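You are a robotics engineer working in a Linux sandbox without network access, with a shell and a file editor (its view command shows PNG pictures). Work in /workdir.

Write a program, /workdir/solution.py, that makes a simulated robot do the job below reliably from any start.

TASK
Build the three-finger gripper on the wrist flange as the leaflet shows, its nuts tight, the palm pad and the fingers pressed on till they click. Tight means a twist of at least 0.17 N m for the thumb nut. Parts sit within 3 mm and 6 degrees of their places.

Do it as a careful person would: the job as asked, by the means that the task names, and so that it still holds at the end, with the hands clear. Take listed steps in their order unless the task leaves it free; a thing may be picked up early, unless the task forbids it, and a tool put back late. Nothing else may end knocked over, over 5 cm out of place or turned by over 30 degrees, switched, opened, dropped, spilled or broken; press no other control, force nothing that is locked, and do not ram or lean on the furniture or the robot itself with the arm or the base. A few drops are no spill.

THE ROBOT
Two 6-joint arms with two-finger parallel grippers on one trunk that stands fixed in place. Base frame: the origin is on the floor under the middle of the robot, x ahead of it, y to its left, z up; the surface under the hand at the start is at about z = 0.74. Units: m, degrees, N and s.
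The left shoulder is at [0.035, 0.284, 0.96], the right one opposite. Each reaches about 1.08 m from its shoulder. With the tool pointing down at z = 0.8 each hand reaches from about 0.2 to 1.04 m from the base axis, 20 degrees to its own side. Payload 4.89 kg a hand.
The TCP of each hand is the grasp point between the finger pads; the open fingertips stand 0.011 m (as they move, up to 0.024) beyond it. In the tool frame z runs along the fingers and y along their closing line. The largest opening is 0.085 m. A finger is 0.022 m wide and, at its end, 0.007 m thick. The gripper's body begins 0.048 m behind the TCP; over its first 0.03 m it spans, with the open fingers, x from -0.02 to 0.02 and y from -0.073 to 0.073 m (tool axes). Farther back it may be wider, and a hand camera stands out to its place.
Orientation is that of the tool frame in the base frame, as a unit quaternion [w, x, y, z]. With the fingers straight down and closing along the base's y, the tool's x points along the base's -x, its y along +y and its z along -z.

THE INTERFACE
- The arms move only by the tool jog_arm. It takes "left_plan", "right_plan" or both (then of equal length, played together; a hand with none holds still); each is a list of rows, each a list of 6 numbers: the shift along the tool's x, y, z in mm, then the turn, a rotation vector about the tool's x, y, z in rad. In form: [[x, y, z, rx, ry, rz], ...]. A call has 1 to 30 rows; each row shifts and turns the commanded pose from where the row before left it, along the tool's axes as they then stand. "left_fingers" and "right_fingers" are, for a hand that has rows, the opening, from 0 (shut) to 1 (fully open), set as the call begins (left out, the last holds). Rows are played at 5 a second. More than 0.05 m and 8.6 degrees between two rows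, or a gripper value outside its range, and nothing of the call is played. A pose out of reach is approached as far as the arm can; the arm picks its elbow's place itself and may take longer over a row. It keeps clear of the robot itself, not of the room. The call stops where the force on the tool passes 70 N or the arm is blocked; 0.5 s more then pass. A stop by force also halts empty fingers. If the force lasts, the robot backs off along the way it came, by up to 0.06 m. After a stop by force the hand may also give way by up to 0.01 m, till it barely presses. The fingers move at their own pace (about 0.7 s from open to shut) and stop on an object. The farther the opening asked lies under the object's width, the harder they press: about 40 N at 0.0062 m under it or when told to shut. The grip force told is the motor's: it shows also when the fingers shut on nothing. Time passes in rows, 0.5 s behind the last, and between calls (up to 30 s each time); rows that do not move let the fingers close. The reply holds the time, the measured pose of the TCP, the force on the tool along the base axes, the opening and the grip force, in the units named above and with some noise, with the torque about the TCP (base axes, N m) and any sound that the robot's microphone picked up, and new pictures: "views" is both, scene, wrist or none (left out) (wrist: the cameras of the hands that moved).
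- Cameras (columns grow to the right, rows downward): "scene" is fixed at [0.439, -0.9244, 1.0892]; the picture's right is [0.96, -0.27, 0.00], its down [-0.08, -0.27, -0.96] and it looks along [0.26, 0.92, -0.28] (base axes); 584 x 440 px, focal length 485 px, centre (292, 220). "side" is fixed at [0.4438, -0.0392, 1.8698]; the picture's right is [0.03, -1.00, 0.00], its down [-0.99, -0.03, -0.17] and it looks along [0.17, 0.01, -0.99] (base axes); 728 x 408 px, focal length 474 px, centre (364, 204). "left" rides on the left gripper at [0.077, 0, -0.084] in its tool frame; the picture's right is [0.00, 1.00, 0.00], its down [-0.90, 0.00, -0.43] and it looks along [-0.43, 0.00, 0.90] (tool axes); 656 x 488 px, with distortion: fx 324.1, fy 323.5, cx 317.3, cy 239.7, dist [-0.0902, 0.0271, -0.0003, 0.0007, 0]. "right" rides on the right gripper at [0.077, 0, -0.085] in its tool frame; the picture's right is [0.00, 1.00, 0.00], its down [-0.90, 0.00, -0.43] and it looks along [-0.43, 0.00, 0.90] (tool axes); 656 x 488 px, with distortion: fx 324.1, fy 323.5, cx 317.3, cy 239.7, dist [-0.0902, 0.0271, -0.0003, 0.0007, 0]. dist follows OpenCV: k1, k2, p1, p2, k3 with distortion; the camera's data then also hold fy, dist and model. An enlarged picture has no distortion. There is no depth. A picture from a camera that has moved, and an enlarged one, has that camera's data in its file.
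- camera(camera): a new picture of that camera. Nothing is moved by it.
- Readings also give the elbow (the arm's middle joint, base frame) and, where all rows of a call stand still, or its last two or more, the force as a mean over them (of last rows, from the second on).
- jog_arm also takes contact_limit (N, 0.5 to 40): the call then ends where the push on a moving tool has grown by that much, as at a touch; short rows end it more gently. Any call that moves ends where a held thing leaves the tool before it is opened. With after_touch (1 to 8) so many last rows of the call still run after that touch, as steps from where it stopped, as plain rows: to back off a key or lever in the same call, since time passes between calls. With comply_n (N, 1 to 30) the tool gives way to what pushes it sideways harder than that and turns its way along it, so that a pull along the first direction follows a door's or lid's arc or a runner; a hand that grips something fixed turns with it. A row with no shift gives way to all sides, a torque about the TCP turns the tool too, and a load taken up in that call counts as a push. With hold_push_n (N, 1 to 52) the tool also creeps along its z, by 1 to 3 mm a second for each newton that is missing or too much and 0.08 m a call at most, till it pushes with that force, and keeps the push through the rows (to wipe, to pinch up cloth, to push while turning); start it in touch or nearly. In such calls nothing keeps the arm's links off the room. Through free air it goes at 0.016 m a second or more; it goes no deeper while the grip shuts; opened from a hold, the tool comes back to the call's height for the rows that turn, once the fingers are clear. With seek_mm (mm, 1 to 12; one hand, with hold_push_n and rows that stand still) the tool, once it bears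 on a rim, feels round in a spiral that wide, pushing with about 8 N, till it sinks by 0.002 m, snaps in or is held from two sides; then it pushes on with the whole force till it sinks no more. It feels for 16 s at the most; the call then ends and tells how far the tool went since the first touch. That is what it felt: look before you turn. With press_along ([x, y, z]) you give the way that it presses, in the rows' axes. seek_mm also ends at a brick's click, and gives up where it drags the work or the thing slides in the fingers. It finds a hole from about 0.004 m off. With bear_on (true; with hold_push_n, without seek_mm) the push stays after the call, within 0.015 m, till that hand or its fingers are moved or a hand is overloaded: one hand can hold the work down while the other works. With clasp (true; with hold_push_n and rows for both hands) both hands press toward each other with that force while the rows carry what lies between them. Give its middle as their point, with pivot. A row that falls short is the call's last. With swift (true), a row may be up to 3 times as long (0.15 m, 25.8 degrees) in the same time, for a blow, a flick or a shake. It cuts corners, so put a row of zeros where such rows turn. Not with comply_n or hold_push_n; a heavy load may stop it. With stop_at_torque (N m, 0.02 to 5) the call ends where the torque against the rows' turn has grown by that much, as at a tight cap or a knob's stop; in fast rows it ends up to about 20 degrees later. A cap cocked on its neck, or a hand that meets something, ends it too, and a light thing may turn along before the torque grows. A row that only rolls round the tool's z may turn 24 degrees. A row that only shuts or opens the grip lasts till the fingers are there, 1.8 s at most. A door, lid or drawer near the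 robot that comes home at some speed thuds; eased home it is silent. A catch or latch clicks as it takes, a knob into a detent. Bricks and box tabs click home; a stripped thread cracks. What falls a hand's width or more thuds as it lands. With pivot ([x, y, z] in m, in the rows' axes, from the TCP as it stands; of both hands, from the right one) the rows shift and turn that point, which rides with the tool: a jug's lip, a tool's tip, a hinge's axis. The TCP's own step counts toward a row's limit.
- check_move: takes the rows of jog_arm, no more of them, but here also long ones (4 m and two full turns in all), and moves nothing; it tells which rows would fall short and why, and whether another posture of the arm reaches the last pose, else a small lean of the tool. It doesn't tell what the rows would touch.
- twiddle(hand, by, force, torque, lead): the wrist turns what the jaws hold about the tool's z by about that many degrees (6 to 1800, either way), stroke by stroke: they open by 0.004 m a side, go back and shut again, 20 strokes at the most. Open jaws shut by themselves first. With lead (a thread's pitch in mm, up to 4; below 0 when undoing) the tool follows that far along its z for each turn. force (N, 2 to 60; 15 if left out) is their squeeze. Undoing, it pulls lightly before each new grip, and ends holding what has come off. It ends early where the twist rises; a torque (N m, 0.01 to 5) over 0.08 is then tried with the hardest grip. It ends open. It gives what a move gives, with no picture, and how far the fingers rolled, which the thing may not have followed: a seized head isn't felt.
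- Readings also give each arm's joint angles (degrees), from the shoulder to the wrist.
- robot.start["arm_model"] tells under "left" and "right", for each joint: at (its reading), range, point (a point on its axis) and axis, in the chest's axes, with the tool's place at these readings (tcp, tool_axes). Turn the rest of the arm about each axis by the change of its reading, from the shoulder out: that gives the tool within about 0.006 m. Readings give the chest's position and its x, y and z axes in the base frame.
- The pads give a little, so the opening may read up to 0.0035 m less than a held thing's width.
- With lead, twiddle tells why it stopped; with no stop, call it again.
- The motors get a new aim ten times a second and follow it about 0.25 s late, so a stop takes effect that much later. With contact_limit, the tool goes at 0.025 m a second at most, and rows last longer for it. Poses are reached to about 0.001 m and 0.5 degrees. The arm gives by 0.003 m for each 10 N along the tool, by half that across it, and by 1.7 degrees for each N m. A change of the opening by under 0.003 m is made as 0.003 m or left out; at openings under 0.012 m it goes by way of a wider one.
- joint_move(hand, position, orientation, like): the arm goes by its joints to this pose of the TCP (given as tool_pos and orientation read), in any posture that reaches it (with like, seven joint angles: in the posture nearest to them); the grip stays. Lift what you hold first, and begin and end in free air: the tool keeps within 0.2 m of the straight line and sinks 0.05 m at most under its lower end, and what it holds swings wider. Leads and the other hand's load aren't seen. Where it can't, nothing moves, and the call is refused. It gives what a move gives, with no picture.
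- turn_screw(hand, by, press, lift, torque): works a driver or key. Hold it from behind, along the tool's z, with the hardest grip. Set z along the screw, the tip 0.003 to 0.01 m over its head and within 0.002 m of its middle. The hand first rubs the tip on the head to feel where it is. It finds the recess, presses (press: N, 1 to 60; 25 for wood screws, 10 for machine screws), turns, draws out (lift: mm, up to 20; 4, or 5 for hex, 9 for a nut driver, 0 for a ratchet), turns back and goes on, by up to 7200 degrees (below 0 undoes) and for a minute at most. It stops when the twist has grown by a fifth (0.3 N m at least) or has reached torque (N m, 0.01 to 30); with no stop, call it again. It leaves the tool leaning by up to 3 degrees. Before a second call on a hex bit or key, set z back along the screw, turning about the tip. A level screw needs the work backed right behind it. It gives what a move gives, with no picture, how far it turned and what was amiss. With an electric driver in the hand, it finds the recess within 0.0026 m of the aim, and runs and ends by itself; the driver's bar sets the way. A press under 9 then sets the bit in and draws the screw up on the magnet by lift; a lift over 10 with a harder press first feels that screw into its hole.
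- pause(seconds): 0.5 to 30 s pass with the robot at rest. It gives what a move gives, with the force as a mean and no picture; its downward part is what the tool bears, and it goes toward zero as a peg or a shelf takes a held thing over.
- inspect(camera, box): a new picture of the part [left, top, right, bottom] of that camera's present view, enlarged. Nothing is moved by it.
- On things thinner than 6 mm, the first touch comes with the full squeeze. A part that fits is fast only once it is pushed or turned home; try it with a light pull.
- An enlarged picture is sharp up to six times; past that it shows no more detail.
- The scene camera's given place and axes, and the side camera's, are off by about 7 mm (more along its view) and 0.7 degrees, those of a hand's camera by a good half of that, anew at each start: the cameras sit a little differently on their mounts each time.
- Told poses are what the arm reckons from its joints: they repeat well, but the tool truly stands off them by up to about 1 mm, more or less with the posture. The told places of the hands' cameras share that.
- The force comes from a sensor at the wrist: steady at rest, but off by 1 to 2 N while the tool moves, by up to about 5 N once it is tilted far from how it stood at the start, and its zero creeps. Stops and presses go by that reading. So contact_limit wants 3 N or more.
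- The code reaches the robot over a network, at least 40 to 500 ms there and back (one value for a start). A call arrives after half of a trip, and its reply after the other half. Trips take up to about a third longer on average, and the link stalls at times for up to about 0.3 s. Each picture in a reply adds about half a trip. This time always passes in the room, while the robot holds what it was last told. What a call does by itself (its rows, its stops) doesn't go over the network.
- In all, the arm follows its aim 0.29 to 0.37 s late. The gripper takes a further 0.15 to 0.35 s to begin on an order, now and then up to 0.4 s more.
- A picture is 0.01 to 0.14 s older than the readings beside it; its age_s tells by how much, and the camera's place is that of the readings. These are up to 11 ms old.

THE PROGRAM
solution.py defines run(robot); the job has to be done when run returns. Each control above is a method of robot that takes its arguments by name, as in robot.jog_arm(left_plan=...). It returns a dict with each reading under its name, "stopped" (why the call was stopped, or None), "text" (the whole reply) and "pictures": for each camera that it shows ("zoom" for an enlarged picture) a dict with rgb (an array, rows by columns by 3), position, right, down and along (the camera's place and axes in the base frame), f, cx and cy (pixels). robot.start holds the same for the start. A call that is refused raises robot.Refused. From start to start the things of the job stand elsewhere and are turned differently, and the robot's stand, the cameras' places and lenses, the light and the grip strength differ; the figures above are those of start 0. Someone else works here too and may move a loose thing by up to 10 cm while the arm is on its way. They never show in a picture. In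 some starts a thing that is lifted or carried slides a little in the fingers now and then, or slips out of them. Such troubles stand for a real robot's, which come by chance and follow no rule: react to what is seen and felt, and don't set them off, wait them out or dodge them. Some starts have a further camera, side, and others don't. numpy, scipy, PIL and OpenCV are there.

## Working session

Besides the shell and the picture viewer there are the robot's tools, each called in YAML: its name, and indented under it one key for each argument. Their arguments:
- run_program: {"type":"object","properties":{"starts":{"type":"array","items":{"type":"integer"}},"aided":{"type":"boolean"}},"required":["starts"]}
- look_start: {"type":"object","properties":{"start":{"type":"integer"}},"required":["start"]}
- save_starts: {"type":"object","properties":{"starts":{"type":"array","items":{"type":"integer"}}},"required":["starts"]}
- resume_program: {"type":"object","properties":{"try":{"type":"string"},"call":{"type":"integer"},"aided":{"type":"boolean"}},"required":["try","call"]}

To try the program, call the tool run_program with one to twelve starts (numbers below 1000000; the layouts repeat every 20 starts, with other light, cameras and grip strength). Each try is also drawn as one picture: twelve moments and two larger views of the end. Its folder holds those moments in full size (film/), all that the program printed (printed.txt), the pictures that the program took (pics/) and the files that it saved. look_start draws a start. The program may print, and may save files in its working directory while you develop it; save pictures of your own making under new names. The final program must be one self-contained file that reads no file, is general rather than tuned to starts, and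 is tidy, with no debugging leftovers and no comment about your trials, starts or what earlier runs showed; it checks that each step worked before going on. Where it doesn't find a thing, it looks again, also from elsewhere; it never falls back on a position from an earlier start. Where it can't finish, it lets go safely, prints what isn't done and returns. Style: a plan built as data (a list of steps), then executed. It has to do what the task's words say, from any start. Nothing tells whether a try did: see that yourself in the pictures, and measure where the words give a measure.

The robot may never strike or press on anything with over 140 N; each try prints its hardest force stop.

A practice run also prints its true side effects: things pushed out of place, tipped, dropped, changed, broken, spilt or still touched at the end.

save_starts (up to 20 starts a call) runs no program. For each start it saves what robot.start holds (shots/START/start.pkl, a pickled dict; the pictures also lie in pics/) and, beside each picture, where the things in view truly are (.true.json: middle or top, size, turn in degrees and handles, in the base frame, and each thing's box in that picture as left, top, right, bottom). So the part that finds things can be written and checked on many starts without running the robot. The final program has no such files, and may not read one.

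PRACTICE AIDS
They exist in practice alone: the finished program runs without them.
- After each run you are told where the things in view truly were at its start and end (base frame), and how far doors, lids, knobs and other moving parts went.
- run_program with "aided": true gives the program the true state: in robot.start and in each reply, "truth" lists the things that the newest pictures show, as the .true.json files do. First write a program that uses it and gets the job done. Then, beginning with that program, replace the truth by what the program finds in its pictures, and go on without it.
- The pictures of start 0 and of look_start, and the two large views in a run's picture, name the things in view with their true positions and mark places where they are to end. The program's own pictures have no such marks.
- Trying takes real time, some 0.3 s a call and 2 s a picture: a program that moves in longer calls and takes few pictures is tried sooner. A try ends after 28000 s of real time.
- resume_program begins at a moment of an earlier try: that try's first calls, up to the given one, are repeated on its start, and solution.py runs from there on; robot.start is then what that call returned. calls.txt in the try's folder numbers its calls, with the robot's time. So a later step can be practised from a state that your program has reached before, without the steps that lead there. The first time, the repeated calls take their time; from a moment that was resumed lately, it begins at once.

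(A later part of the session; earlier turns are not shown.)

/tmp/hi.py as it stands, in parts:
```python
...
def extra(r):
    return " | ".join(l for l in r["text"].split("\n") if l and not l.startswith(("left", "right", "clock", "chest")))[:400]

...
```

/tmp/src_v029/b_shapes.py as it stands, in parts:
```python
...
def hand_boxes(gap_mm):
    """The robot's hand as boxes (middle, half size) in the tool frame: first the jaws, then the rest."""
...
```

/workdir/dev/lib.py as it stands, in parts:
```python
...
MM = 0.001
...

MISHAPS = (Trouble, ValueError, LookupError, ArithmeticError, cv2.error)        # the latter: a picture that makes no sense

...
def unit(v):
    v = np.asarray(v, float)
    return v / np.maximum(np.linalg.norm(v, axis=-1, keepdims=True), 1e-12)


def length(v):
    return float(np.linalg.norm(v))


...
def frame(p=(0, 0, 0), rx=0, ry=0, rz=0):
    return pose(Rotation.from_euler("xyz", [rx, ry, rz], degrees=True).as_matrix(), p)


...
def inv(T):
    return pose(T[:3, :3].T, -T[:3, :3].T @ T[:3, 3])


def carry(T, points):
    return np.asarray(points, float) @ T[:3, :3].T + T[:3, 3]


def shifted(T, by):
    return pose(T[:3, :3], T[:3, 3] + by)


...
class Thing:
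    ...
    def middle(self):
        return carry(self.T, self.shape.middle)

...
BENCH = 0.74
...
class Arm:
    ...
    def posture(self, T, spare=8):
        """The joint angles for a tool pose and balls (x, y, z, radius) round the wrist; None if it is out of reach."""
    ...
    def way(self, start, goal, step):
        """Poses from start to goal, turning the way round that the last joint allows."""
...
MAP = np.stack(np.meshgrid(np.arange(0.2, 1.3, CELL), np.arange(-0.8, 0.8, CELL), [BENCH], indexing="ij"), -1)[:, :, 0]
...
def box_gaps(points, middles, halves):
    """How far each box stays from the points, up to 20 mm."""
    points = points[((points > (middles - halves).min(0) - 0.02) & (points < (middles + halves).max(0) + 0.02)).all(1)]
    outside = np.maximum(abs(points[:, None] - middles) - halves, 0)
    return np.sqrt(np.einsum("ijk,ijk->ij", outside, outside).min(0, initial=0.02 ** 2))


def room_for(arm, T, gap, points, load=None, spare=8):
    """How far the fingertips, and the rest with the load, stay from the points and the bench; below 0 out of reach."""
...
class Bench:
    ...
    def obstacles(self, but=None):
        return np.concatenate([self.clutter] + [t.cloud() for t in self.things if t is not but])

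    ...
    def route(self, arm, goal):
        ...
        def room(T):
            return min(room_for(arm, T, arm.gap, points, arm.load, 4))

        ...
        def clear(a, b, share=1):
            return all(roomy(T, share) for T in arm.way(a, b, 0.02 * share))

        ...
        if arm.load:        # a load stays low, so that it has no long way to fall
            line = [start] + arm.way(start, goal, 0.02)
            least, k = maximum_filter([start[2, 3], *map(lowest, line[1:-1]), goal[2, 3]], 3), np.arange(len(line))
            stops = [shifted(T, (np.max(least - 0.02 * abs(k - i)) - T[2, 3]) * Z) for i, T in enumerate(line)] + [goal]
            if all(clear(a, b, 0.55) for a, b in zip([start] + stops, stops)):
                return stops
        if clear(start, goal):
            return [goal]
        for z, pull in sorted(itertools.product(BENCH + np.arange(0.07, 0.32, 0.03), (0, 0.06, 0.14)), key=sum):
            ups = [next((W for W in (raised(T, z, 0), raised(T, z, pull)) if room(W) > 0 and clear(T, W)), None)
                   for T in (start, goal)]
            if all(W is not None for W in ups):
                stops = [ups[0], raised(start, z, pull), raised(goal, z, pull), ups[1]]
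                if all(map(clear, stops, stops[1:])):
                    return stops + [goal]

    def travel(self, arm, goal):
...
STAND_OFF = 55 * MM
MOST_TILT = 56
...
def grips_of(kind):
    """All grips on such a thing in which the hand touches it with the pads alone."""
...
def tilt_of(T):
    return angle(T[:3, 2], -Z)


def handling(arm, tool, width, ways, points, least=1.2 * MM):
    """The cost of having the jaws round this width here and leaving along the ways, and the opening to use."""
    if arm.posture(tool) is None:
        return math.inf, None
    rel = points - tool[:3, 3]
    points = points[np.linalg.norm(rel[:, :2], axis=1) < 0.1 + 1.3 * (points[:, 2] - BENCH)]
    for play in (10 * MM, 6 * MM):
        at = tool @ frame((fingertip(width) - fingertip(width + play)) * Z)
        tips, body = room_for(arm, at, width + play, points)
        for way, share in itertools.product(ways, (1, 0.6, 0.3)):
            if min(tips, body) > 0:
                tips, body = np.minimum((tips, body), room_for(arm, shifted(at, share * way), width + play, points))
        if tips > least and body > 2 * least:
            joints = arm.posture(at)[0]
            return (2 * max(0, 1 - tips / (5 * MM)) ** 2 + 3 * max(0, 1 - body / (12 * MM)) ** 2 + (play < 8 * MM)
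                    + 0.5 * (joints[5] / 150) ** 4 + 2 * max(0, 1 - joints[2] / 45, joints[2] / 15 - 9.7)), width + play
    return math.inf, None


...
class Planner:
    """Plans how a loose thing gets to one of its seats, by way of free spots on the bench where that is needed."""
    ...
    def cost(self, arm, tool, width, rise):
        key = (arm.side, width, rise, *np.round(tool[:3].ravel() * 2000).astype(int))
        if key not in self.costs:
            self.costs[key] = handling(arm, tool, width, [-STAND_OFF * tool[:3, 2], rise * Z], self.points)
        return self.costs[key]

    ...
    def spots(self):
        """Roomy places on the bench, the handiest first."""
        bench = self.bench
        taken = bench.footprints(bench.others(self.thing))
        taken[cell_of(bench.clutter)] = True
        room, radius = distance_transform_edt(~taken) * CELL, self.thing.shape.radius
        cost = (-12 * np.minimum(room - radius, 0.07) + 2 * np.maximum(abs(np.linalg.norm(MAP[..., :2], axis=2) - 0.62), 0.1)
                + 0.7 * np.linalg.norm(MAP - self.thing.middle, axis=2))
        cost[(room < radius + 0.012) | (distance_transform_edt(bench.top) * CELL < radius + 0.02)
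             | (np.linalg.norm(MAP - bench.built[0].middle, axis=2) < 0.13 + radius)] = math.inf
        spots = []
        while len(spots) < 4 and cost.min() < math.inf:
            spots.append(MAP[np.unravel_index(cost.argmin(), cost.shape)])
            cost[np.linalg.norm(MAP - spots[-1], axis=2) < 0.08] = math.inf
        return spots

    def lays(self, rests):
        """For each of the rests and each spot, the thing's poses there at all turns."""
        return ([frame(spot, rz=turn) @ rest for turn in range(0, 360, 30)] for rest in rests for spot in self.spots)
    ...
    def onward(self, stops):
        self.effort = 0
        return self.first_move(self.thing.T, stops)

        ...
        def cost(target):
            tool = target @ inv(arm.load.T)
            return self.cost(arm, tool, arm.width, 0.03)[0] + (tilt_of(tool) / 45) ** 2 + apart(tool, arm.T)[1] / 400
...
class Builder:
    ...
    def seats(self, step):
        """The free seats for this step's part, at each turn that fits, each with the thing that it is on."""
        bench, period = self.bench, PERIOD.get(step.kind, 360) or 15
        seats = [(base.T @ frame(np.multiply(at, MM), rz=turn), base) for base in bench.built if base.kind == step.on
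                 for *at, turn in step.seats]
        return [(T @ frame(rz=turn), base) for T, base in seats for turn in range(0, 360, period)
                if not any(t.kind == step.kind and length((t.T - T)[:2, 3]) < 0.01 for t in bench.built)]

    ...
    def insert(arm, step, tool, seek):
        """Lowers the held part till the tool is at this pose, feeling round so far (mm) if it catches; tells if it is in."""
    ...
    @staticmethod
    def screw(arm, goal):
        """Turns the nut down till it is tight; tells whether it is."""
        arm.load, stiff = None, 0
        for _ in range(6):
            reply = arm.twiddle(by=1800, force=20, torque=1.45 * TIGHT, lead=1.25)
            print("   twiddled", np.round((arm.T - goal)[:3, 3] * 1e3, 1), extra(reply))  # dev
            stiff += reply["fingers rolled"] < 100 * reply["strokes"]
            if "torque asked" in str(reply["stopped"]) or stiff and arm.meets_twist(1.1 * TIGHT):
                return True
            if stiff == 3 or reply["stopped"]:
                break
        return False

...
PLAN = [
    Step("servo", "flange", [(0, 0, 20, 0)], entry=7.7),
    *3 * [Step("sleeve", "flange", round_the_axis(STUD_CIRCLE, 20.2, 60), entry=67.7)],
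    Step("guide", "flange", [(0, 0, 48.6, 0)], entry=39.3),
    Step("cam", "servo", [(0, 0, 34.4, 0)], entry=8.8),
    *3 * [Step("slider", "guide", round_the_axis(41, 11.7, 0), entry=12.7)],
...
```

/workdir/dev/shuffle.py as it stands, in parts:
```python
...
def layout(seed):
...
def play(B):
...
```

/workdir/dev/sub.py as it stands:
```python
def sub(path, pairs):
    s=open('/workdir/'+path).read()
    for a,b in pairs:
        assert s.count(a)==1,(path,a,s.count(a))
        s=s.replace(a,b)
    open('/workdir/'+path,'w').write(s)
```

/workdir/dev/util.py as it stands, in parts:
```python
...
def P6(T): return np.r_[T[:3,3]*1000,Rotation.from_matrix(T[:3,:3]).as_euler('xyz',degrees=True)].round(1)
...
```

View /tmp/a.png

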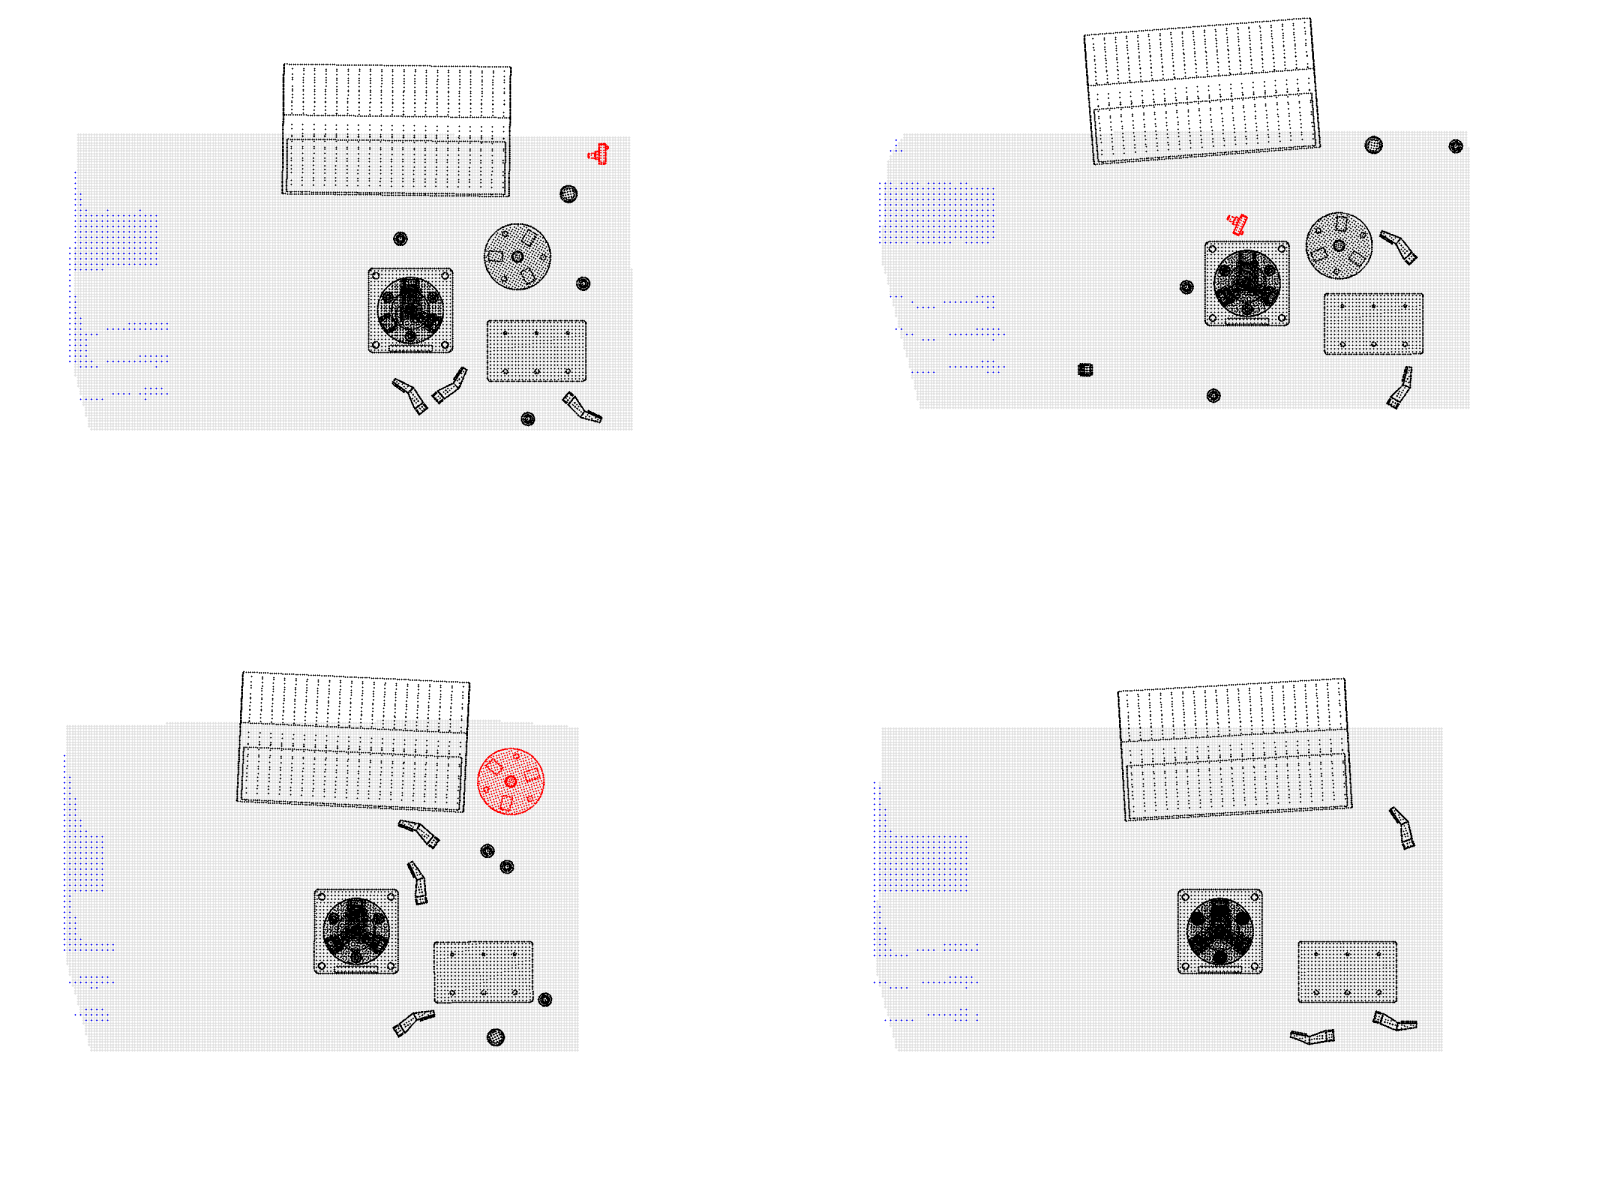

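```bash
cd /workdir && cat > /tmp/dead2.py <<'EOF'
import sys; sys.path.insert(0,'/workdir/dev')
from shuffle import *
import builtins
P=builtins.print
for seed,kind in ((0,'slider'),(14,'slider'),(62,'cover')):
    B=layout(seed); r=play(B); b=B.bench
    t=[t for t in b.loose if t.kind==kind][0]; pts=b.obstacles(but=t)
    rows=[]
    for g in grips_of(kind):
        T=t.T@g.T
        if tilt_of(T)<MOST_TILT:
            for a in b.arms:
                po=a.posture(T); 
                rows.append((a.side,round(tilt_of(T)),round(g.width*1e3),g.builds,po is not None,a.posture(T,0) is not None,np.round(np.array(room_for(a,T,g.width+.006,pts))*1e3,1).tolist(),np.round(np.array(room_for(a,T@frame(-STAND_OFF*Z),g.width+.006,pts))*1e3,1).tolist(),handling(a,T,g.width,[-STAND_OFF*T[:3,2],.03*Z],pts)[0]))
    P(seed,r,len(rows),'feasible',sum(x[-1]<1e9 for x in rows))
    for x in sorted(rows,key=lambda x:(x[-1],-min(x[6])))[:14]: P('  ',x)
B=layout(1); r=play(B); b=B.bench; P(r)
a=[a for a in b.arms if a.load][0]; P(a.side,P6(a.aim),a.posture(a.aim,0)[0],room_for(a,a.aim,a.gap,b.obstacles(),a.load,4))
EOF
export NOBUILD=1; python /tmp/dead2.py
```

```text
0 NOWAY slider [([1012.0, -371.0, 750.0, 90.0, 0.0, 180.0], [1.015, -0.358, 0.75])] 84 feasible 0
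   ('right', 45, 38, False, False, False, [-1000.0, -1000.0], [-1000.0, -1000.0], inf)
   ('left', 45, 38, False, False, False, [-1000.0, -1000.0], [-1000.0, -1000.0], inf)
   ('right', 45, 38, False, False, False, [-1000.0, -1000.0], [-1000.0, -1000.0], inf)
   ('left', 45, 38, False, False, False, [-1000.0, -1000.0], [-1000.0, -1000.0], inf)
   ('right', 45, 38, False, False, False, [-1000.0, -1000.0], [-1000.0, -1000.0], inf)
   ('left', 45, 38, False, False, False, [-1000.0, -1000.0], [-1000.0, -1000.0], inf)
   ('right', 30, 38, False, False, False, [-1000.0, -1000.0], [-1000.0, -1000.0], inf)
   ('left', 30, 38, False, False, False, [-1000.0, -1000.0], [-1000.0, -1000.0], inf)
   ('right', 30, 38, False, False, False, [-1000.0, -1000.0], [-1000.0, -1000.0], inf)
   ('left', 30, 38, False, False, False, [-1000.0, -1000.0], [-1000.0, -1000.0], inf)
   ('right', 30, 38, False, False, False, [-1000.0, -1000.0], [-1000.0, -1000.0], inf)
   ('left', 30, 38, False, False, False, [-1000.0, -1000.0], [-1000.0, -1000.0], inf)
   ('right', 15, 38, False, False, False, [-1000.0, -1000.0], [-1000.0, -1000.0], inf)
   ('left', 15, 38, False, False, False, [-1000.0, -1000.0], [-1000.0, -1000.0], inf)
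14 NOWAY slider [([884.0, -53.0, 750.0, -90.0, 0.0, -25.0], [0.887, -0.04, 0.75])] 84 feasible 0
   ('right', 45, 38, False, True, True, [-0.0, 0.0], [0.0, 0.0], inf)
   ('right', 45, 38, False, True, True, [0.0, 0.0], [0.0, 0.0], inf)
   ('right', 45, 38, False, True, True, [0.0, 0.0], [0.0, 0.0], inf)
   ('right', 30, 38, False, True, True, [0.0, 0.0], [0.0, 0.0], inf)
   ('right', 30, 38, False, True, True, [0.0, 0.0], [0.0, 0.5], inf)
   ('right', 30, 38, False, True, True, [0.0, 0.0], [0.0, 2.8], inf)
   ('right', 15, 38, False, True, True, [0.0, 0.0], [6.7, 11.7], inf)
   ('right', 15, 38, False, True, True, [0.0, 0.0], [7.5, 14.2], inf)
   ('right', 15, 38, False, True, True, [0.7, 0.0], [7.9, 16.7], inf)
   ('right', 0, 38, False, True, True, [0.0, 0.0], [12.9, 17.2], inf)
   ('right', 0, 38, False, True, True, [1.1, 0.0], [13.0, 19.5], inf)
   ('right', 0, 38, False, True, True, [3.6, 0.0], [13.4, 20.0], inf)
   ('right', 0, 38, False, True, True, [0.0, 0.0], [12.9, 17.2], inf)
   ('right', 0, 38, False, True, True, [1.1, 0.0], [13.0, 19.5], inf)
62 NOWAY cover [([953.0, -196.0, 740.0, 0.0, 0.0, -72.0], [0.953, -0.196, 0.75])] 1008 feasible 147
   ('right', 45, 20, False, True, True, [5.4, 0.5], [20.0, 20.0], np.float64(3.5967323971037374e-08))
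   ('right', 30, 20, False, True, True, [5.3, 20.0], [20.0, 20.0], np.float64(6.00282648028343e-08))
   ('right', 30, 20, False, True, True, [7.5, 20.0], [20.0, 20.0], np.float64(6.041417808854884e-08))
   ('right', 15, 20, False, True, True, [7.6, 20.0], [20.0, 20.0], np.float64(6.801021803334175e-08))
   ('right', 15, 20, False, True, True, [10.0, 20.0], [20.0, 20.0], np.float64(6.821926846541402e-08))
   ('right', 45, 20, False, True, True, [5.4, 16.0], [20.0, 20.0], np.float64(1.4463576770713824e-05))
   ('right', 30, 20, False, True, True, [5.3, 20.0], [20.0, 20.0], np.float64(2.3562046405677548e-05))
   ('right', 30, 20, False, True, True, [7.5, 20.0], [20.0, 20.0], np.float64(2.371399641124339e-05))
   ('right', 15, 20, False, True, True, [7.6, 20.0], [20.0, 20.0], np.float64(2.6351548298840926e-05))
   ('right', 15, 20, False, True, True, [10.0, 20.0], [20.0, 20.0], np.float64(2.6432162202167276e-05))
   ('right', 30, 20, False, True, True, [5.3, 15.3], [20.0, 20.0], np.float64(0.00010557813368858951))
   ('right', 30, 20, False, True, True, [7.5, 15.3], [20.0, 20.0], np.float64(0.00010624528888404944))
   ('right', 15, 20, False, True, True, [7.6, 17.0], [20.0, 20.0], np.float64(0.00011694294295459789))
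   ('right', 15, 20, False, True, True, [10.0, 17.0], [20.0, 20.0], np.float64(0.0001172949601946341))
NOCARRY pad False [ 951.6 -283.5  769.8 -180.    30.   -96.1] -> [ 739.6 -176.5  769.8 -180.    30.  -165. ]
right [ 951.6 -283.5  799.8 -180.    30.   -96.1] [ -7.71  67.53  38.99 105.61  60.01 -91.84] (np.float64(0.008049485614405175), np.float64(0.008937406549558595))
```

```bash
cd /workdir && cat > /tmp/dead3.py <<'EOF'
import sys; sys.path.insert(0,'/workdir/dev')
from shuffle import *
import builtins
P=builtins.print
B=layout(62); r=play(B); b=B.bench
t=[t for t in b.loose if t.kind=='cover'][0]; pts=b.obstacles(but=t)
step=[s for s in PLAN if s.kind=='cover'][0]
pl=Planner(b,t,[T for T,_ in B.seats(step)],step.entry*MM)
P('spots',pl.spots, 'failed',len(b.failed))
for a,T in b.failed: P(a.side,P6(T))
P([ (s,pl.onward(s) is not None) for s in range(3)])
a=b.arms[0]
for g in grips_of('cover'):
    T=t.T@g.T
    if tilt_of(T)>40:
        c=handling(a,T,g.width,[-STAND_OFF*T[:3,2],.03*Z],pts)
        r=room_for(a,T,g.width+.006,pts)
        if c[0]<1 and r[1]<.004:
            m,h=hand_boxes(round(g.width*1e3+6)); gaps=box_gaps(carry(inv(T),pts),m,h); k=gaps.argmin()
            loc=carry(inv(T),pts); o=np.linalg.norm(np.maximum(abs(loc-m[k])-h[k],0),axis=1).argmin()
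            P(P6(T),c,r,k,m[k]*1e3,h[k]*1e3,pts[o],np.linalg.norm((pts[o]-T[:3,3])[:2]))
EOF
export NOBUILD=1; python /tmp/dead3.py; grep -n "def hand_boxes" -A22 src/b_shapes.py
```

```text
spots [array([0.65, 0.31, 0.74]), array([0.57, 0.3 , 0.74]), array([0.61, 0.38, 0.74]), array([0.54, 0.41, 0.74])] failed 0
[(0, False), (1, False), (2, False)]
[ 940.  -196.8  766.6 -180.    45.  -177.1] (np.float64(0.9109091493733283), 0.03) (np.float64(0.0018407796724519976), np.float64(0.00046878724670737504)) 14 [  65.     0.  -102.5] [35.  17.  22.5] [ 0.81 -0.19  0.76] 0.13380761334575972
[ 938.2 -196.9  768.4 -180.    45.  -177.1] (np.float64(0.20649356198927926), 0.03) (np.float64(0.0036085466254184295), np.float64(0.0004687872467075971)) 14 [  65.     0.  -102.5] [35.  17.  22.5] [ 0.81 -0.19  0.76] 0.13205105665728728
[ 936.5 -197.   770.1 -180.    45.  -177.1] (np.float64(3.5967323971037374e-08), 0.03) (np.float64(0.0053763135783847504), np.float64(0.0004687872467075971)) 14 [  65.     0.  -102.5] [35.  17.  22.5] [ 0.81 -0.19  0.76] 0.1302948031938489
209:def hand_boxes(gap_mm):
210-    """The robot's hand as boxes (middle, half size) in the tool frame: first the jaws, then the rest."""
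211-    g, tip = gap_mm / 2, fingertip(gap_mm * MM) / MM
212-    jaw = [(-11, 11, g, g + 7.5, tip - 38, tip), (-11, 11, g + 7, g + 14.5, tip - 38, tip - 5),
213-           (-14, 14, g, g + 24, tip - 50, tip - 27), (-14, 14, g, g + 32, tip - 62, tip - 40),
214-           (-20, 20, min(g, 9), g + 16, -50, tip - 38), (-14, 14, 12, max(g + 34, 64), -95, tip - 58)]
215-    spans = jaw + [(a, b, -d, -c, e, f) for a, b, c, d, e, f in jaw]
216-    spans += [(-21, 21, -43, 43, -100, -48), (-39, 39, -43, 43, -160, -78), (30, 100, -17, 17, -125, -80),
217-              (-60, -30, -20, 20, -125, -82)]
218-    spans = np.reshape(spans, (-1, 3, 2)) * MM
219-    return spans.mean(2), (spans[..., 1] - spans[..., 0]) / 2
220-
221-
222-@lru_cache(maxsize=None)
223-def jaws_shape(gap_mm):
224-    middles, halves = (a[:12] / MM for a in hand_boxes(gap_mm))
225-    return Shape([block(2 * h[0], 2 * h[1], c[2] - h[2], c[2] + h[2], at=c[:2]) for c, h in zip(middles, halves)], 20)
226-
227-
228-@dataclass(eq=False)
229-class Thing:
230-    """A thing in the room and its pose."""
231-    kind: str
```

```bash
cd /workdir && cat > /tmp/dead4.py <<'EOF'
import sys; sys.path.insert(0,'/workdir/dev')
from shuffle import *
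import builtins
P=builtins.print
B=layout(1); r=play(B); b=B.bench; P(r)
a=[a for a in b.arms if a.load][0]; pts=b.obstacles()
start=a.aim; goal=frame(np.array([739.6,-176.5,769.8+25])*MM,-180,30,-165)
def raised(T, z, pull): return shifted(T, max(z - T[2, 3], 0) * Z + pull * unit((a.base - T[:3, 3]) * [1, 1, 0]))
def rm(T): return np.round(np.array(room_for(a,T,a.gap,pts,a.load,4))*1e3,1)
P('goal',rm(goal),a.posture(goal,0)[0])
for z in (0.81,0.87,0.93,1.0):
  for pull in (0,.06,.14):
    P(z,pull,rm(raised(start,z,pull)),rm(raised(goal,z,pull)),[float(min(rm(T))) for T in a.way(start,raised(start,z,pull),.02)],[float(min(rm(T))) for T in a.way(raised(start,z,pull),raised(goal,z,pull),.02)])
P([ (round(float(min(rm(T)))), a.posture(T,-9)[0].round().tolist()) for T in a.way(start,goal,.02)])
EOF
export NOBUILD=1; python /tmp/dead4.py
```

```text
NOCARRY pad False [ 951.6 -283.5  769.8 -180.    30.   -96.1] -> [ 739.6 -176.5  769.8 -180.    30.  -165. ]
goal [20. 20.] [  7.8   41.25 104.74 175.79  86.41  -6.25]
0.81 0 [8.2 8.8] [20. 20.] [8.2] [0.0, 0.0, 3.1, 17.6, 20.0, 20.0, 20.0, 20.0, 20.0, 20.0, 20.0, 20.0]
0.81 0.06 [20. 20.] [20. 20.] [7.9, 12.5, 19.5, 20.0] [20.0, 20.0, 20.0, 20.0, 20.0, 20.0, 20.0, 20.0, 20.0, 20.0, 20.0, 20.0]
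0.81 0.14 [20. 20.] [20. 20.] [8.2, 14.3, 20.0, 20.0, 20.0, 20.0, 20.0, 20.0] [20.0, 20.0, 20.0, 20.0, 20.0, 20.0, 20.0, 20.0, 20.0, 19.7, 19.3, 20.0]
0.87 0 [14.1 12.6] [20. 20.] [7.5, 6.5, 8.7, 12.6] [10.7, 18.5, 20.0, 20.0, 20.0, 20.0, 20.0, 20.0, 20.0, 20.0, 20.0, 20.0]
0.87 0.06 [20. 20.] [20. 20.] [7.6, 14.7, 20.0, 20.0, 20.0] [20.0, 20.0, 20.0, 20.0, 20.0, 20.0, 20.0, 20.0, 20.0, 20.0, 20.0, 20.0]
0.87 0.14 [20. 20.] [20. 20.] [8.2, 17.7, 20.0, 20.0, 20.0, 20.0, 20.0, 20.0] [20.0, 20.0, 20.0, 20.0, 20.0, 20.0, 20.0, 20.0, 20.0, 20.0, 20.0, 20.0]
0.93 0 [20. 20.] [20. 20.] [7.2, 6.5, 9.4, 13.6, 15.9, 20.0, 20.0] [20.0, 20.0, 20.0, 20.0, 20.0, 20.0, 20.0, 20.0, 20.0, 20.0, 20.0, 20.0]
0.93 0.06 [20. 20.] [20. 20.] [7.2, 11.4, 17.5, 20.0, 20.0, 20.0, 20.0, 20.0] [20.0, 20.0, 20.0, 20.0, 20.0, 20.0, 20.0, 20.0, 20.0, 20.0, 20.0, 20.0]
0.93 0.14 [20. 20.] [20. 20.] [7.8, 16.3, 20.0, 20.0, 20.0, 20.0, 20.0, 20.0, 20.0, 20.0] [20.0, 20.0, 20.0, 20.0, 20.0, 20.0, 20.0, 20.0, 20.0, 20.0, 20.0, 20.0]
1.0 0 [20. 20.] [20. 20.] [7.3, 6.5, 9.0, 13.1, 15.6, 19.5, 20.0, 20.0, 20.0, 20.0, 20.0] [20.0, 20.0, 20.0, 20.0, 20.0, 20.0, 20.0, 20.0, 20.0, 20.0, 20.0, 20.0]
1.0 0.06 [20. 20.] [20. 20.] [7.0, 10.3, 16.5, 20.0, 20.0, 20.0, 20.0, 20.0, 20.0, 20.0, 20.0] [20.0, 20.0, 20.0, 20.0, 20.0, 20.0, 20.0, 20.0, 20.0, 20.0, 20.0, 20.0]
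1.0 0.14 [20. 20.] [20. 20.] [7.5, 14.1, 20.0, 20.0, 20.0, 20.0, 20.0, 20.0, 20.0, 20.0, 20.0, 20.0, 20.0] [20.0, 20.0, 20.0, 20.0, 20.0, 20.0, 20.0, 20.0, 20.0, 20.0, 20.0, 20.0]
[(0, [-7.0, 63.0, 49.0, 114.0, 62.0, -84.0]), (0, [-6.0, 59.0, 57.0, 121.0, 63.0, -77.0]), (0, [-5.0, 56.0, 64.0, 128.0, 65.0, -70.0]), (12, [-4.0, 53.0, 70.0, 134.0, 67.0, -63.0]), (20, [-3.0, 51.0, 76.0, 140.0, 69.0, -56.0]), (20, [-2.0, 49.0, 81.0, 146.0, 71.0, -48.0]), (20, [-0.0, 47.0, 86.0, 151.0, 73.0, -41.0]), (20, [1.0, 45.0, 90.0, 157.0, 76.0, -34.0]), (20, [3.0, 44.0, 94.0, 162.0, 78.0, -27.0]), (20, [4.0, 43.0, 98.0, 167.0, 81.0, -20.0]), (20, [6.0, 42.0, 102.0, 171.0, 83.0, -13.0]), (20, [8.0, 41.0, 105.0, 176.0, 86.0, -6.0])]
```

```bash
cd /workdir && cat dev/sub.py && cat > /tmp/e.py <<'EOF'
import sys; sys.path.insert(0,'/workdir/dev')
from sub import sub
sub('src/f_grips.py',[
("""    rel = points - tool[:3, 3]
    points = points[np.linalg.norm(rel[:, :2], axis=1) < 0.1 + 1.3 * (points[:, 2] - BENCH)]
""","""    away = np.linalg.norm((points - tool[:3, 3])[:, :2], axis=1)
    points = points[away < 0.1 + 0.1 * length(tool[:2, 2]) + 1.3 * (points[:, 2] - BENCH)]
"""),
("""        spots = []
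        while len(spots) < 4 and cost.min() < math.inf:
            spots.append(MAP[np.unravel_index(cost.argmin(), cost.shape)])
            cost[np.linalg.norm(MAP - spots[-1], axis=2) < 0.08] = math.inf
        return spots
""","""        spots = []
        for across in (1, 1, 1, 1, 0.15, 0.15):         # how far over on the other arm's side the spot may be
            cost[MAP[..., 1] * np.sign(self.thing.middle[1]) < -across] = math.inf
            if cost.min() < math.inf:
                spots.append(MAP[np.unravel_index(cost.argmin(), cost.shape)])
                cost[np.linalg.norm(MAP - spots[-1], axis=2) < 0.08] = math.inf
        return spots
"""),
])
sub('src/e_bench.py',[
("""        for z, pull in sorted(itertools.product(BENCH + np.arange(0.07, 0.32, 0.03), (0, 0.06, 0.14)), key=sum):
            ups = [next((W for W in (raised(T, z, 0), raised(T, z, pull)) if room(W) > 0 and clear(T, W)), None)
                   for T in (start, goal)]
            if all(W is not None for W in ups):
                stops = [ups[0], raised(start, z, pull), raised(goal, z, pull), ups[1]]
                if all(map(clear, stops, stops[1:])):
                    return stops + [goal]
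""","""        detours = sorted(itertools.product(BENCH + np.arange(0.07, 0.32, 0.03), (0, 0.06, 0.14)), key=sum)
        for share, (z, pull) in itertools.product((1, 0.55), detours):
            ups = [next((W for W in (raised(T, z, 0), raised(T, z, pull)) if room(W) > 0 and clear(T, W, share)), None)
                   for T in (start, goal)]
            if all(W is not None for W in ups):
                stops = [ups[0], raised(start, z, pull), raised(goal, z, pull), ups[1]]
                if all(clear(a, b, share) for a, b in zip(stops, stops[1:])):
                    return stops + [goal]
"""),
])
sub('src/a_geometry.py',[
("MISHAPS = (Trouble, ValueError, LookupError, ArithmeticError, cv2.error)        # the latter: a picture that makes no sense",
 "MISHAPS = (Trouble, ValueError, LookupError, ArithmeticError, cv2.error)    # all but the first come of unreadable pictures")])
sub('src/g_work.py',[("def screw(arm, goal):","def screw(arm, _goal):"),("np.round((arm.T - goal)[:3, 3] * 1e3, 1), extra(reply))  # dev","np.round((arm.T - _goal)[:3, 3] * 1e3, 1), extra(reply))  # dev")])
EOF
python /tmp/e.py && cat src/*.py > dev/lib.py && export NOBUILD=1 && (for s in 1 62; do python dev/shuffle.py $s $((s+1)); done); (timeout 500 python dev/shuffle.py 71 100 > /tmp/s1.txt & timeout 500 python dev/shuffle.py 100 130 > /tmp/s2.txt; wait); cat /tmp/s1.txt /tmp/s2.txt | grep -v "picks 0"; cat /tmp/s1.txt /tmp/s2.txt | wc -l
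```

```text
def sub(path, pairs):
    s=open('/workdir/'+path).read()
    for a,b in pairs:
        assert s.count(a)==1,(path,a,s.count(a))
        s=s.replace(a,b)
    open('/workdir/'+path,'w').write(s)
1 ok moves 24 unroutable picks 0 26s
62 ok moves 23 unroutable picks 0 23s
89 NOWAY slider [([938.0, -199.0, 750.0, -90.0, 0.0, 69.0], [0.924, -0.197, 0.75])] 12s
96 NOWAY finger [([942.0, -60.0, 751.0, 92.0, 0.0, -159.0], [0.928, -0.023, 0.75])] 16s
110 NOWAY slider [([883.0, -159.0, 750.0, -90.0, 0.0, -100.0], [0.897, -0.159, 0.75])] 6s
114 NOWAY slider [([881.0, -122.0, 750.0, -90.0, 0.0, -30.0], [0.885, -0.109, 0.75])] 11s
122 NOWAY finger [([722.0, -7.0, 751.0, -92.0, 0.0, 101.0], [0.683, -0.015, 0.75])] 24s
125 NOWAY finger [([726.0, -34.0, 751.0, -92.0, 0.0, -6.0], [0.731, 0.005, 0.75])] 23s
55
```

```bash
cd /workdir && sed -n 60,274p src/b_shapes.py
```

```text
                 np.c_[normals, np.max(flat(V) @ normals.T, 0)])


def mark(ring, normal=Z):
    """A closed line on a face: a hole's rim, a label's border."""
    normals = np.tile(normal, (len(ring), 1))
    return Piece(ring, np.roll(ring, -1, 0), normals, normals)


def chamfered(z0, z1, low, high):
    return [(low, z0)] * bool(low) + [(0, z0 + low), (0, z1 - high)] + [(high, z1)] * bool(high)


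def cylinder(r, z0, z1, low=0, high=0, at=(0, 0)):
    return loft([circle(r - c, z, 96 if r > 30 else 32, at) for c, z in chamfered(z0, z1, low, high)])


def block(sx, sy, z0, z1, r=0, low=0, high=0, at=(0, 0)):
    return loft([rectangle(sx - 2 * c, sy - 2 * c, z, r and r - c, at) for c, z in chamfered(z0, z1, low, high)])


def prism(outline, z0, z1, high=0):
    return loft([inset(outline, c, z) for c, z in chamfered(z0, z1, 0, high)])


def thrice(*pieces):
    return [p.moved(frame(rz=a)) for a in (0, 120, 240) for p in pieces]


class Shape:
    """Points along a thing's edges, for finding it in pictures, and its solids, for what it hides."""

    def __init__(self, pieces, step=1.0):
        a, b, na, nb = (np.concatenate([getattr(p, key) for p in pieces]) for key in ("a", "b", "na", "nb"))
        drawn = np.concatenate([np.full(len(p.a), p.planes is None) for p in pieces])
        size = np.linalg.norm(b - a, axis=1)
        counts = np.where(size > 0.3, np.maximum(np.round(size / step), 1), 0).astype(int)
        i = np.repeat(np.arange(len(a)), counts)
        along = np.concatenate([(np.arange(n) + 0.5) / n for n in counts if n])
        self.points = (a[i] + along[:, None] * (b - a)[i]) * MM
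        self.tangents, self.na, self.nb = unit(b - a)[i], na[i], nb[i]
        self.sharp = (drawn | (np.sum(na * nb, 1) < 0.87))[i]
        self.probes = self.points + (1.1 * MM * na * drawn[:, None])[i]      # a hole's inner rim lies under the face
        self.solids = [(p.planes[:, :3], p.planes[:, 3] * MM, p.a.mean(0) * MM,
                        np.linalg.norm(p.a - p.a.mean(0), axis=1).max() * MM) for p in pieces if p.planes is not None]
        self.bodies = [p.planes for p in pieces if p.planes is not None and not p.hollow]
        self.corners = a * MM
        self.middle = (self.corners.min(0) + self.corners.max(0)) / 2
        self.radius = np.linalg.norm(self.corners - self.middle, axis=1).max()

    def hides(self, points, eye, grow=-0.05 * MM):
        """Which of the points the solids hide from the eye."""
        hidden, sight = np.zeros(len(points), bool), eye - points
        towards = unit(sight)
        for normals, offsets, centre, radius in self.solids:
            rel = centre - points
            near = np.sum(rel * rel, 1) - np.sum(rel * towards, 1) ** 2 < (radius + abs(grow)) ** 2
            k = np.flatnonzero(near & ~hidden)
            if len(k):
                rate = sight[k] @ normals.T
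                cross = (offsets + grow - points[k] @ normals.T) / np.where(abs(rate) < 1e-12, 1e-12, rate)
                hidden[k] = np.where(rate < 0, cross, 0).max(1) < np.where(rate >= 0, cross, 1).min(1)
        return hidden

    def depth(self, points):
        """How deep the points lie in the thing; below zero outside."""
        return np.max([(planes[:, 3] * MM - points @ planes[:, :3].T).min(1) for planes in self.bodies], 0)

    def seen(self, eye, about=math.inf):
        """The indices of the edge points that show from the eye, creases and outlines, thinned to about so many."""
        sight = eye - self.points
        a, b = np.sum(sight * self.na, 1) > 0, np.sum(sight * self.nb, 1) > 0
        k = np.flatnonzero(np.where(self.sharp, a | b, a != b))
        k = k[np.arange(0, len(k), max(1, 0.8 * self.sharp.sum() / about)).astype(int)]
        return k[~self.hides(self.probes[k], eye)]

    @lru_cache(maxsize=None)
    def cloud(self, spacing=2.5 * MM):
        """Points that stand for the thing in checks for room."""
        points = [self.points]
        for normals, offsets, centre, radius in self.solids:
            cell = max(2 * spacing, radius / 16)
            grid = centre + np.reshape(np.meshgrid(*[np.arange(-radius, radius, cell)] * 3), (3, -1)).T
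            heights = grid @ normals.T - offsets
            face, height = heights.argmax(1), heights.max(1)
            points.append((grid - height[:, None] * normals[face])[(height <= 0) & (height > -cell)])
        points = np.concatenate(points)
        return points[np.unique(np.round(points / spacing), axis=0, return_index=True)[1]]


def cam_slot(half, z):
    """The outline of one of the cam disc's spiral slots."""
    a = np.radians(np.linspace(-36.5, 22.3, 12))
    line = (26 + 9.1 * a)[:, None] * np.c_[np.cos(a), np.sin(a)]
    t = unit(np.gradient(line, axis=0))
    n = t[:, ::-1] * [1, -1]
    arc = np.radians(np.arange(30, 180, 30))[:, None]
    ends = [line[k] + s * (half + 0.15) * (np.cos(arc) * n[k] + np.sin(arc) * t[k]) for k, s in ((-1, 1), (0, -1))]
    outline = np.concatenate([line + half * n, ends[0], (line - half * n)[::-1], ends[1]])
    return np.c_[outline, np.full(len(outline), z)]


def finger_pieces():
    side_on = [prism([(-9.85, 13.5), (9.85, 13.5), (13, 45.9), (-1, 44.6)], -8.85, 8.85),
               prism([(-1, 44.6), (13, 45.9), (-2.85, 79.55), (-9.95, 77.75)], -8.85, 8.85),
               prism([(-2.9, 50.8), (-9.85, 76.7), (-12.75, 75.9), (-5.8, 50)], -7.7, 7.7)]
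    return [block(19.7, 22, 0, 13.5, 2)] + [p.moved(frame(rx=90)) for p in side_on]


STUD_CIRCLE = 48
SHAPES = {
    "flange": Shape([block(155.3, 155.3, 0, 7.9, 8), cylinder(60.85, 7.9, 19.7),
                     replace(block(56.6, 38, 19.7, 27.6, 3, at=(12, 0)), hollow=True),
                     mark(rectangle(50.4, 32.4, 27.6, at=(12, 0))), mark(rectangle(11.1, 80.2, 7.9, at=(-70.1, 0)))]
                    + [cylinder(5.9, 7.9, 12.5, at=(i * 64, j * 64)) for i in (1, -1) for j in (1, -1)]
                    + thrice(cylinder(3.85, 19.7, 87.7, 0, 0.95, (-STUD_CIRCLE, 0))), 1.5),
    "servo": Shape([block(46, 28, 0, 28, 2.5, 0.4, 0.4, (12, 0)), cylinder(7, 28, 34, 0, 0.8),
                    prism(blunt_triangle(4.5, 6.25), 34, 43, 1), mark(rectangle(18, 22, 28, at=(22, 0)))]),
    "sleeve": Shape([cylinder(9, 0, 28.1, 0.4, 0.4), mark(circle(5.3, 28.1)), mark(circle(4.4, 27.35)),
                     mark(circle(5.3, 0), -Z), mark(circle(4.4, 0.75), -Z)]),
    "guide": Shape([cylinder(61, 0, 5), mark(circle(7.9, 5))]
                   + thrice(cylinder(9.4, 5, 24, at=(-STUD_CIRCLE, 0)), mark(circle(4.5, 24, at=(-STUD_CIRCLE, 0))),
                            block(21, 21, 5, 11.6, at=(47.5, 0)),
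                            *[block(21, 5.5, 5, 24.3, 0, 0, 1.4, (47.5, s * 13.25)) for s in (1, -1)]), 1.5),
    "cam": Shape([cylinder(35.1, 0, 6.1), cylinder(10.95, 6.1, 17.2), mark(inset(blunt_triangle(4.75, 6.5), 0, 17.2))]
                 + thrice(mark(cam_slot(4.3, 6.1)), mark(cam_slot(3.4, 5.1)))),
    "slider": Shape([block(38, 20, 0, 12, 2, 0.7, 0.5, (-3, 0)), block(14, 16, 12, 19.7, 0, 0, 0.8),
                     prism([(-4.5, -3.45), (4.5, -5.45), (4.5, 5.45), (-4.5, 3.45)], 19.7, 32.1, 1.2),
                     cylinder(3, -5, 0, 1, 0, (-15, 0))]),
    "cover": Shape([cylinder(61, 0, 5.3), cylinder(10, 5.3, 20.6, 0, 1.2)]
                   + thrice(mark(circle(4.65, 5.3, at=(-STUD_CIRCLE, 0))), mark(rectangle(25.35, 17.9, 5.3, at=(40.65, 0)))),
                   1.5),
    "nut": Shape([cylinder(11.85, 6.9, 18, 0.5, 0.5), cylinder(8, 0, 6.9, 0.35), mark(circle(4.7, 18)),
                  mark(circle(5.4, 0), -Z), mark(circle(4.4, 0.9), -Z)]),
    "pad": Shape([cylinder(15.5, 0, 8), cylinder(15.5, 8, 14.8, 0, 1.45), mark(circle(10.8, 0), -Z)]),
    "finger": Shape(finger_pieces()),
    "rack": Shape([block(112, 182, 0, 9, 5)] + [mark(circle(4.1, 9, 16, (-38, y))) for y in (-58, 0, 58)]
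                  + [cylinder(2.6, 9, 21, at=(33, y)) for y in (-58, 0, 58)], 2),
    "leaflet": Shape([prism([(0, 0), (240, 0), (146, 262)], -210, 210).moved(frame(rx=90)),
                      mark(rectangle(200, 404, 0, at=(108, 0))).moved(frame(ry=-60.9))], 4),
}


def fingertip(gap):
    """How far the fingertips stand beyond the TCP at this opening."""
    return math.sqrt(0.0575 ** 2 - (gap / 2 - 0.0057) ** 2) - 0.033


@lru_cache(maxsize=None)
def hand_boxes(gap_mm):
    """The robot's hand as boxes (middle, half size) in the tool frame: first the jaws, then the rest."""
    g, tip = gap_mm / 2, fingertip(gap_mm * MM) / MM
    jaw = [(-11, 11, g, g + 7.5, tip - 38, tip), (-11, 11, g + 7, g + 14.5, tip - 38, tip - 5),
           (-14, 14, g, g + 24, tip - 50, tip - 27), (-14, 14, g, g + 32, tip - 62, tip - 40),
           (-20, 20, min(g, 9), g + 16, -50, tip - 38), (-14, 14, 12, max(g + 34, 64), -95, tip - 58)]
    spans = jaw + [(a, b, -d, -c, e, f) for a, b, c, d, e, f in jaw]
    spans += [(-21, 21, -43, 43, -100, -48), (-39, 39, -43, 43, -160, -78), (30, 100, -17, 17, -125, -80),
              (-60, -30, -20, 20, -125, -82)]
    spans = np.reshape(spans, (-1, 3, 2)) * MM
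    return spans.mean(2), (spans[..., 1] - spans[..., 0]) / 2


@lru_cache(maxsize=None)
def jaws_shape(gap_mm):
    middles, halves = (a[:12] / MM for a in hand_boxes(gap_mm))
    return Shape([block(2 * h[0], 2 * h[1], c[2] - h[2], c[2] + h[2], at=c[:2]) for c, h in zip(middles, halves)], 20)


@dataclass(eq=False)
class Thing:
    """A thing in the room and its pose."""
    kind: str
    T: np.ndarray
    score: float = 0.0      # how well pictures bear it out, from 0 to 1
    shown: int = 0          # on how many edge points that rests

    @property
    def merit(self):
        """What decides between rival poses: one that explains more edges is the better."""
        return (self.score - 0.4) * math.sqrt(self.shown)

    @property
    def shape(self):
        return SHAPES[self.kind]

    @property
    def middle(self):
        return carry(self.T, self.shape.middle)

    def cloud(self):
        return carry(self.T, self.shape.cloud())


def resting(kind, rx=0, ry=0):
    """A pose in which the thing lies on a level top, with its middle over the origin."""
    shape, T = SHAPES[kind], frame(rx=rx, ry=ry)
    return shifted(T, -np.r_[carry(T, shape.middle)[:2], carry(T, shape.corners)[:, 2].min()])


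BENCH = 0.74
PERIOD = {"sleeve": 0, "nut": 0, "pad": 0, "guide": 120, "cam": 120, "cover": 120}     # turns that change nothing
RESTS = {kind: [resting(kind, *turn) for turn in turns] for kind, turns in {
    "flange": [(0,)], "rack": [(0,)], "guide": [(0,)], "cam": [(0,)], "cover": [(0,)],
    "servo": [(0,), (90,), (-90,), (0, 90), (0, -90)],
    "sleeve": [(0,), (90,)], "nut": [(0,), (180,), (90,), (59.8,)], "pad": [(0,), (180,), (90,)],
    "slider": [(34.6,), (-34.6,), (0, 9.4), (90,), (-90,), (0, 90), (0, -90)],
    "finger": [(91.8,), (-91.8,), (0,), (0, 86.1), (0, -87.8)]}.items()}
USUAL_RESTS = {"slider": 5, "finger": 2}        # how many of these occur without a fall


def leanings(kind):
    """Poses at all leans, with the thing's middle about as high as when it lies flat."""
    period, (most, step) = PERIOD.get(kind, 360), (180, 18) if len(RESTS[kind]) > 1 else (72, 9)
    return [frame(14 * MM * Z, rx=lean) @ frame(rz=turn) @ frame(-SHAPES[kind].middle) for lean in range(0, most + 1, step)
            for turn in np.linspace(0, period, round(period * math.sin(math.radians(lean)) / step) or 1, endpoint=False)]
```

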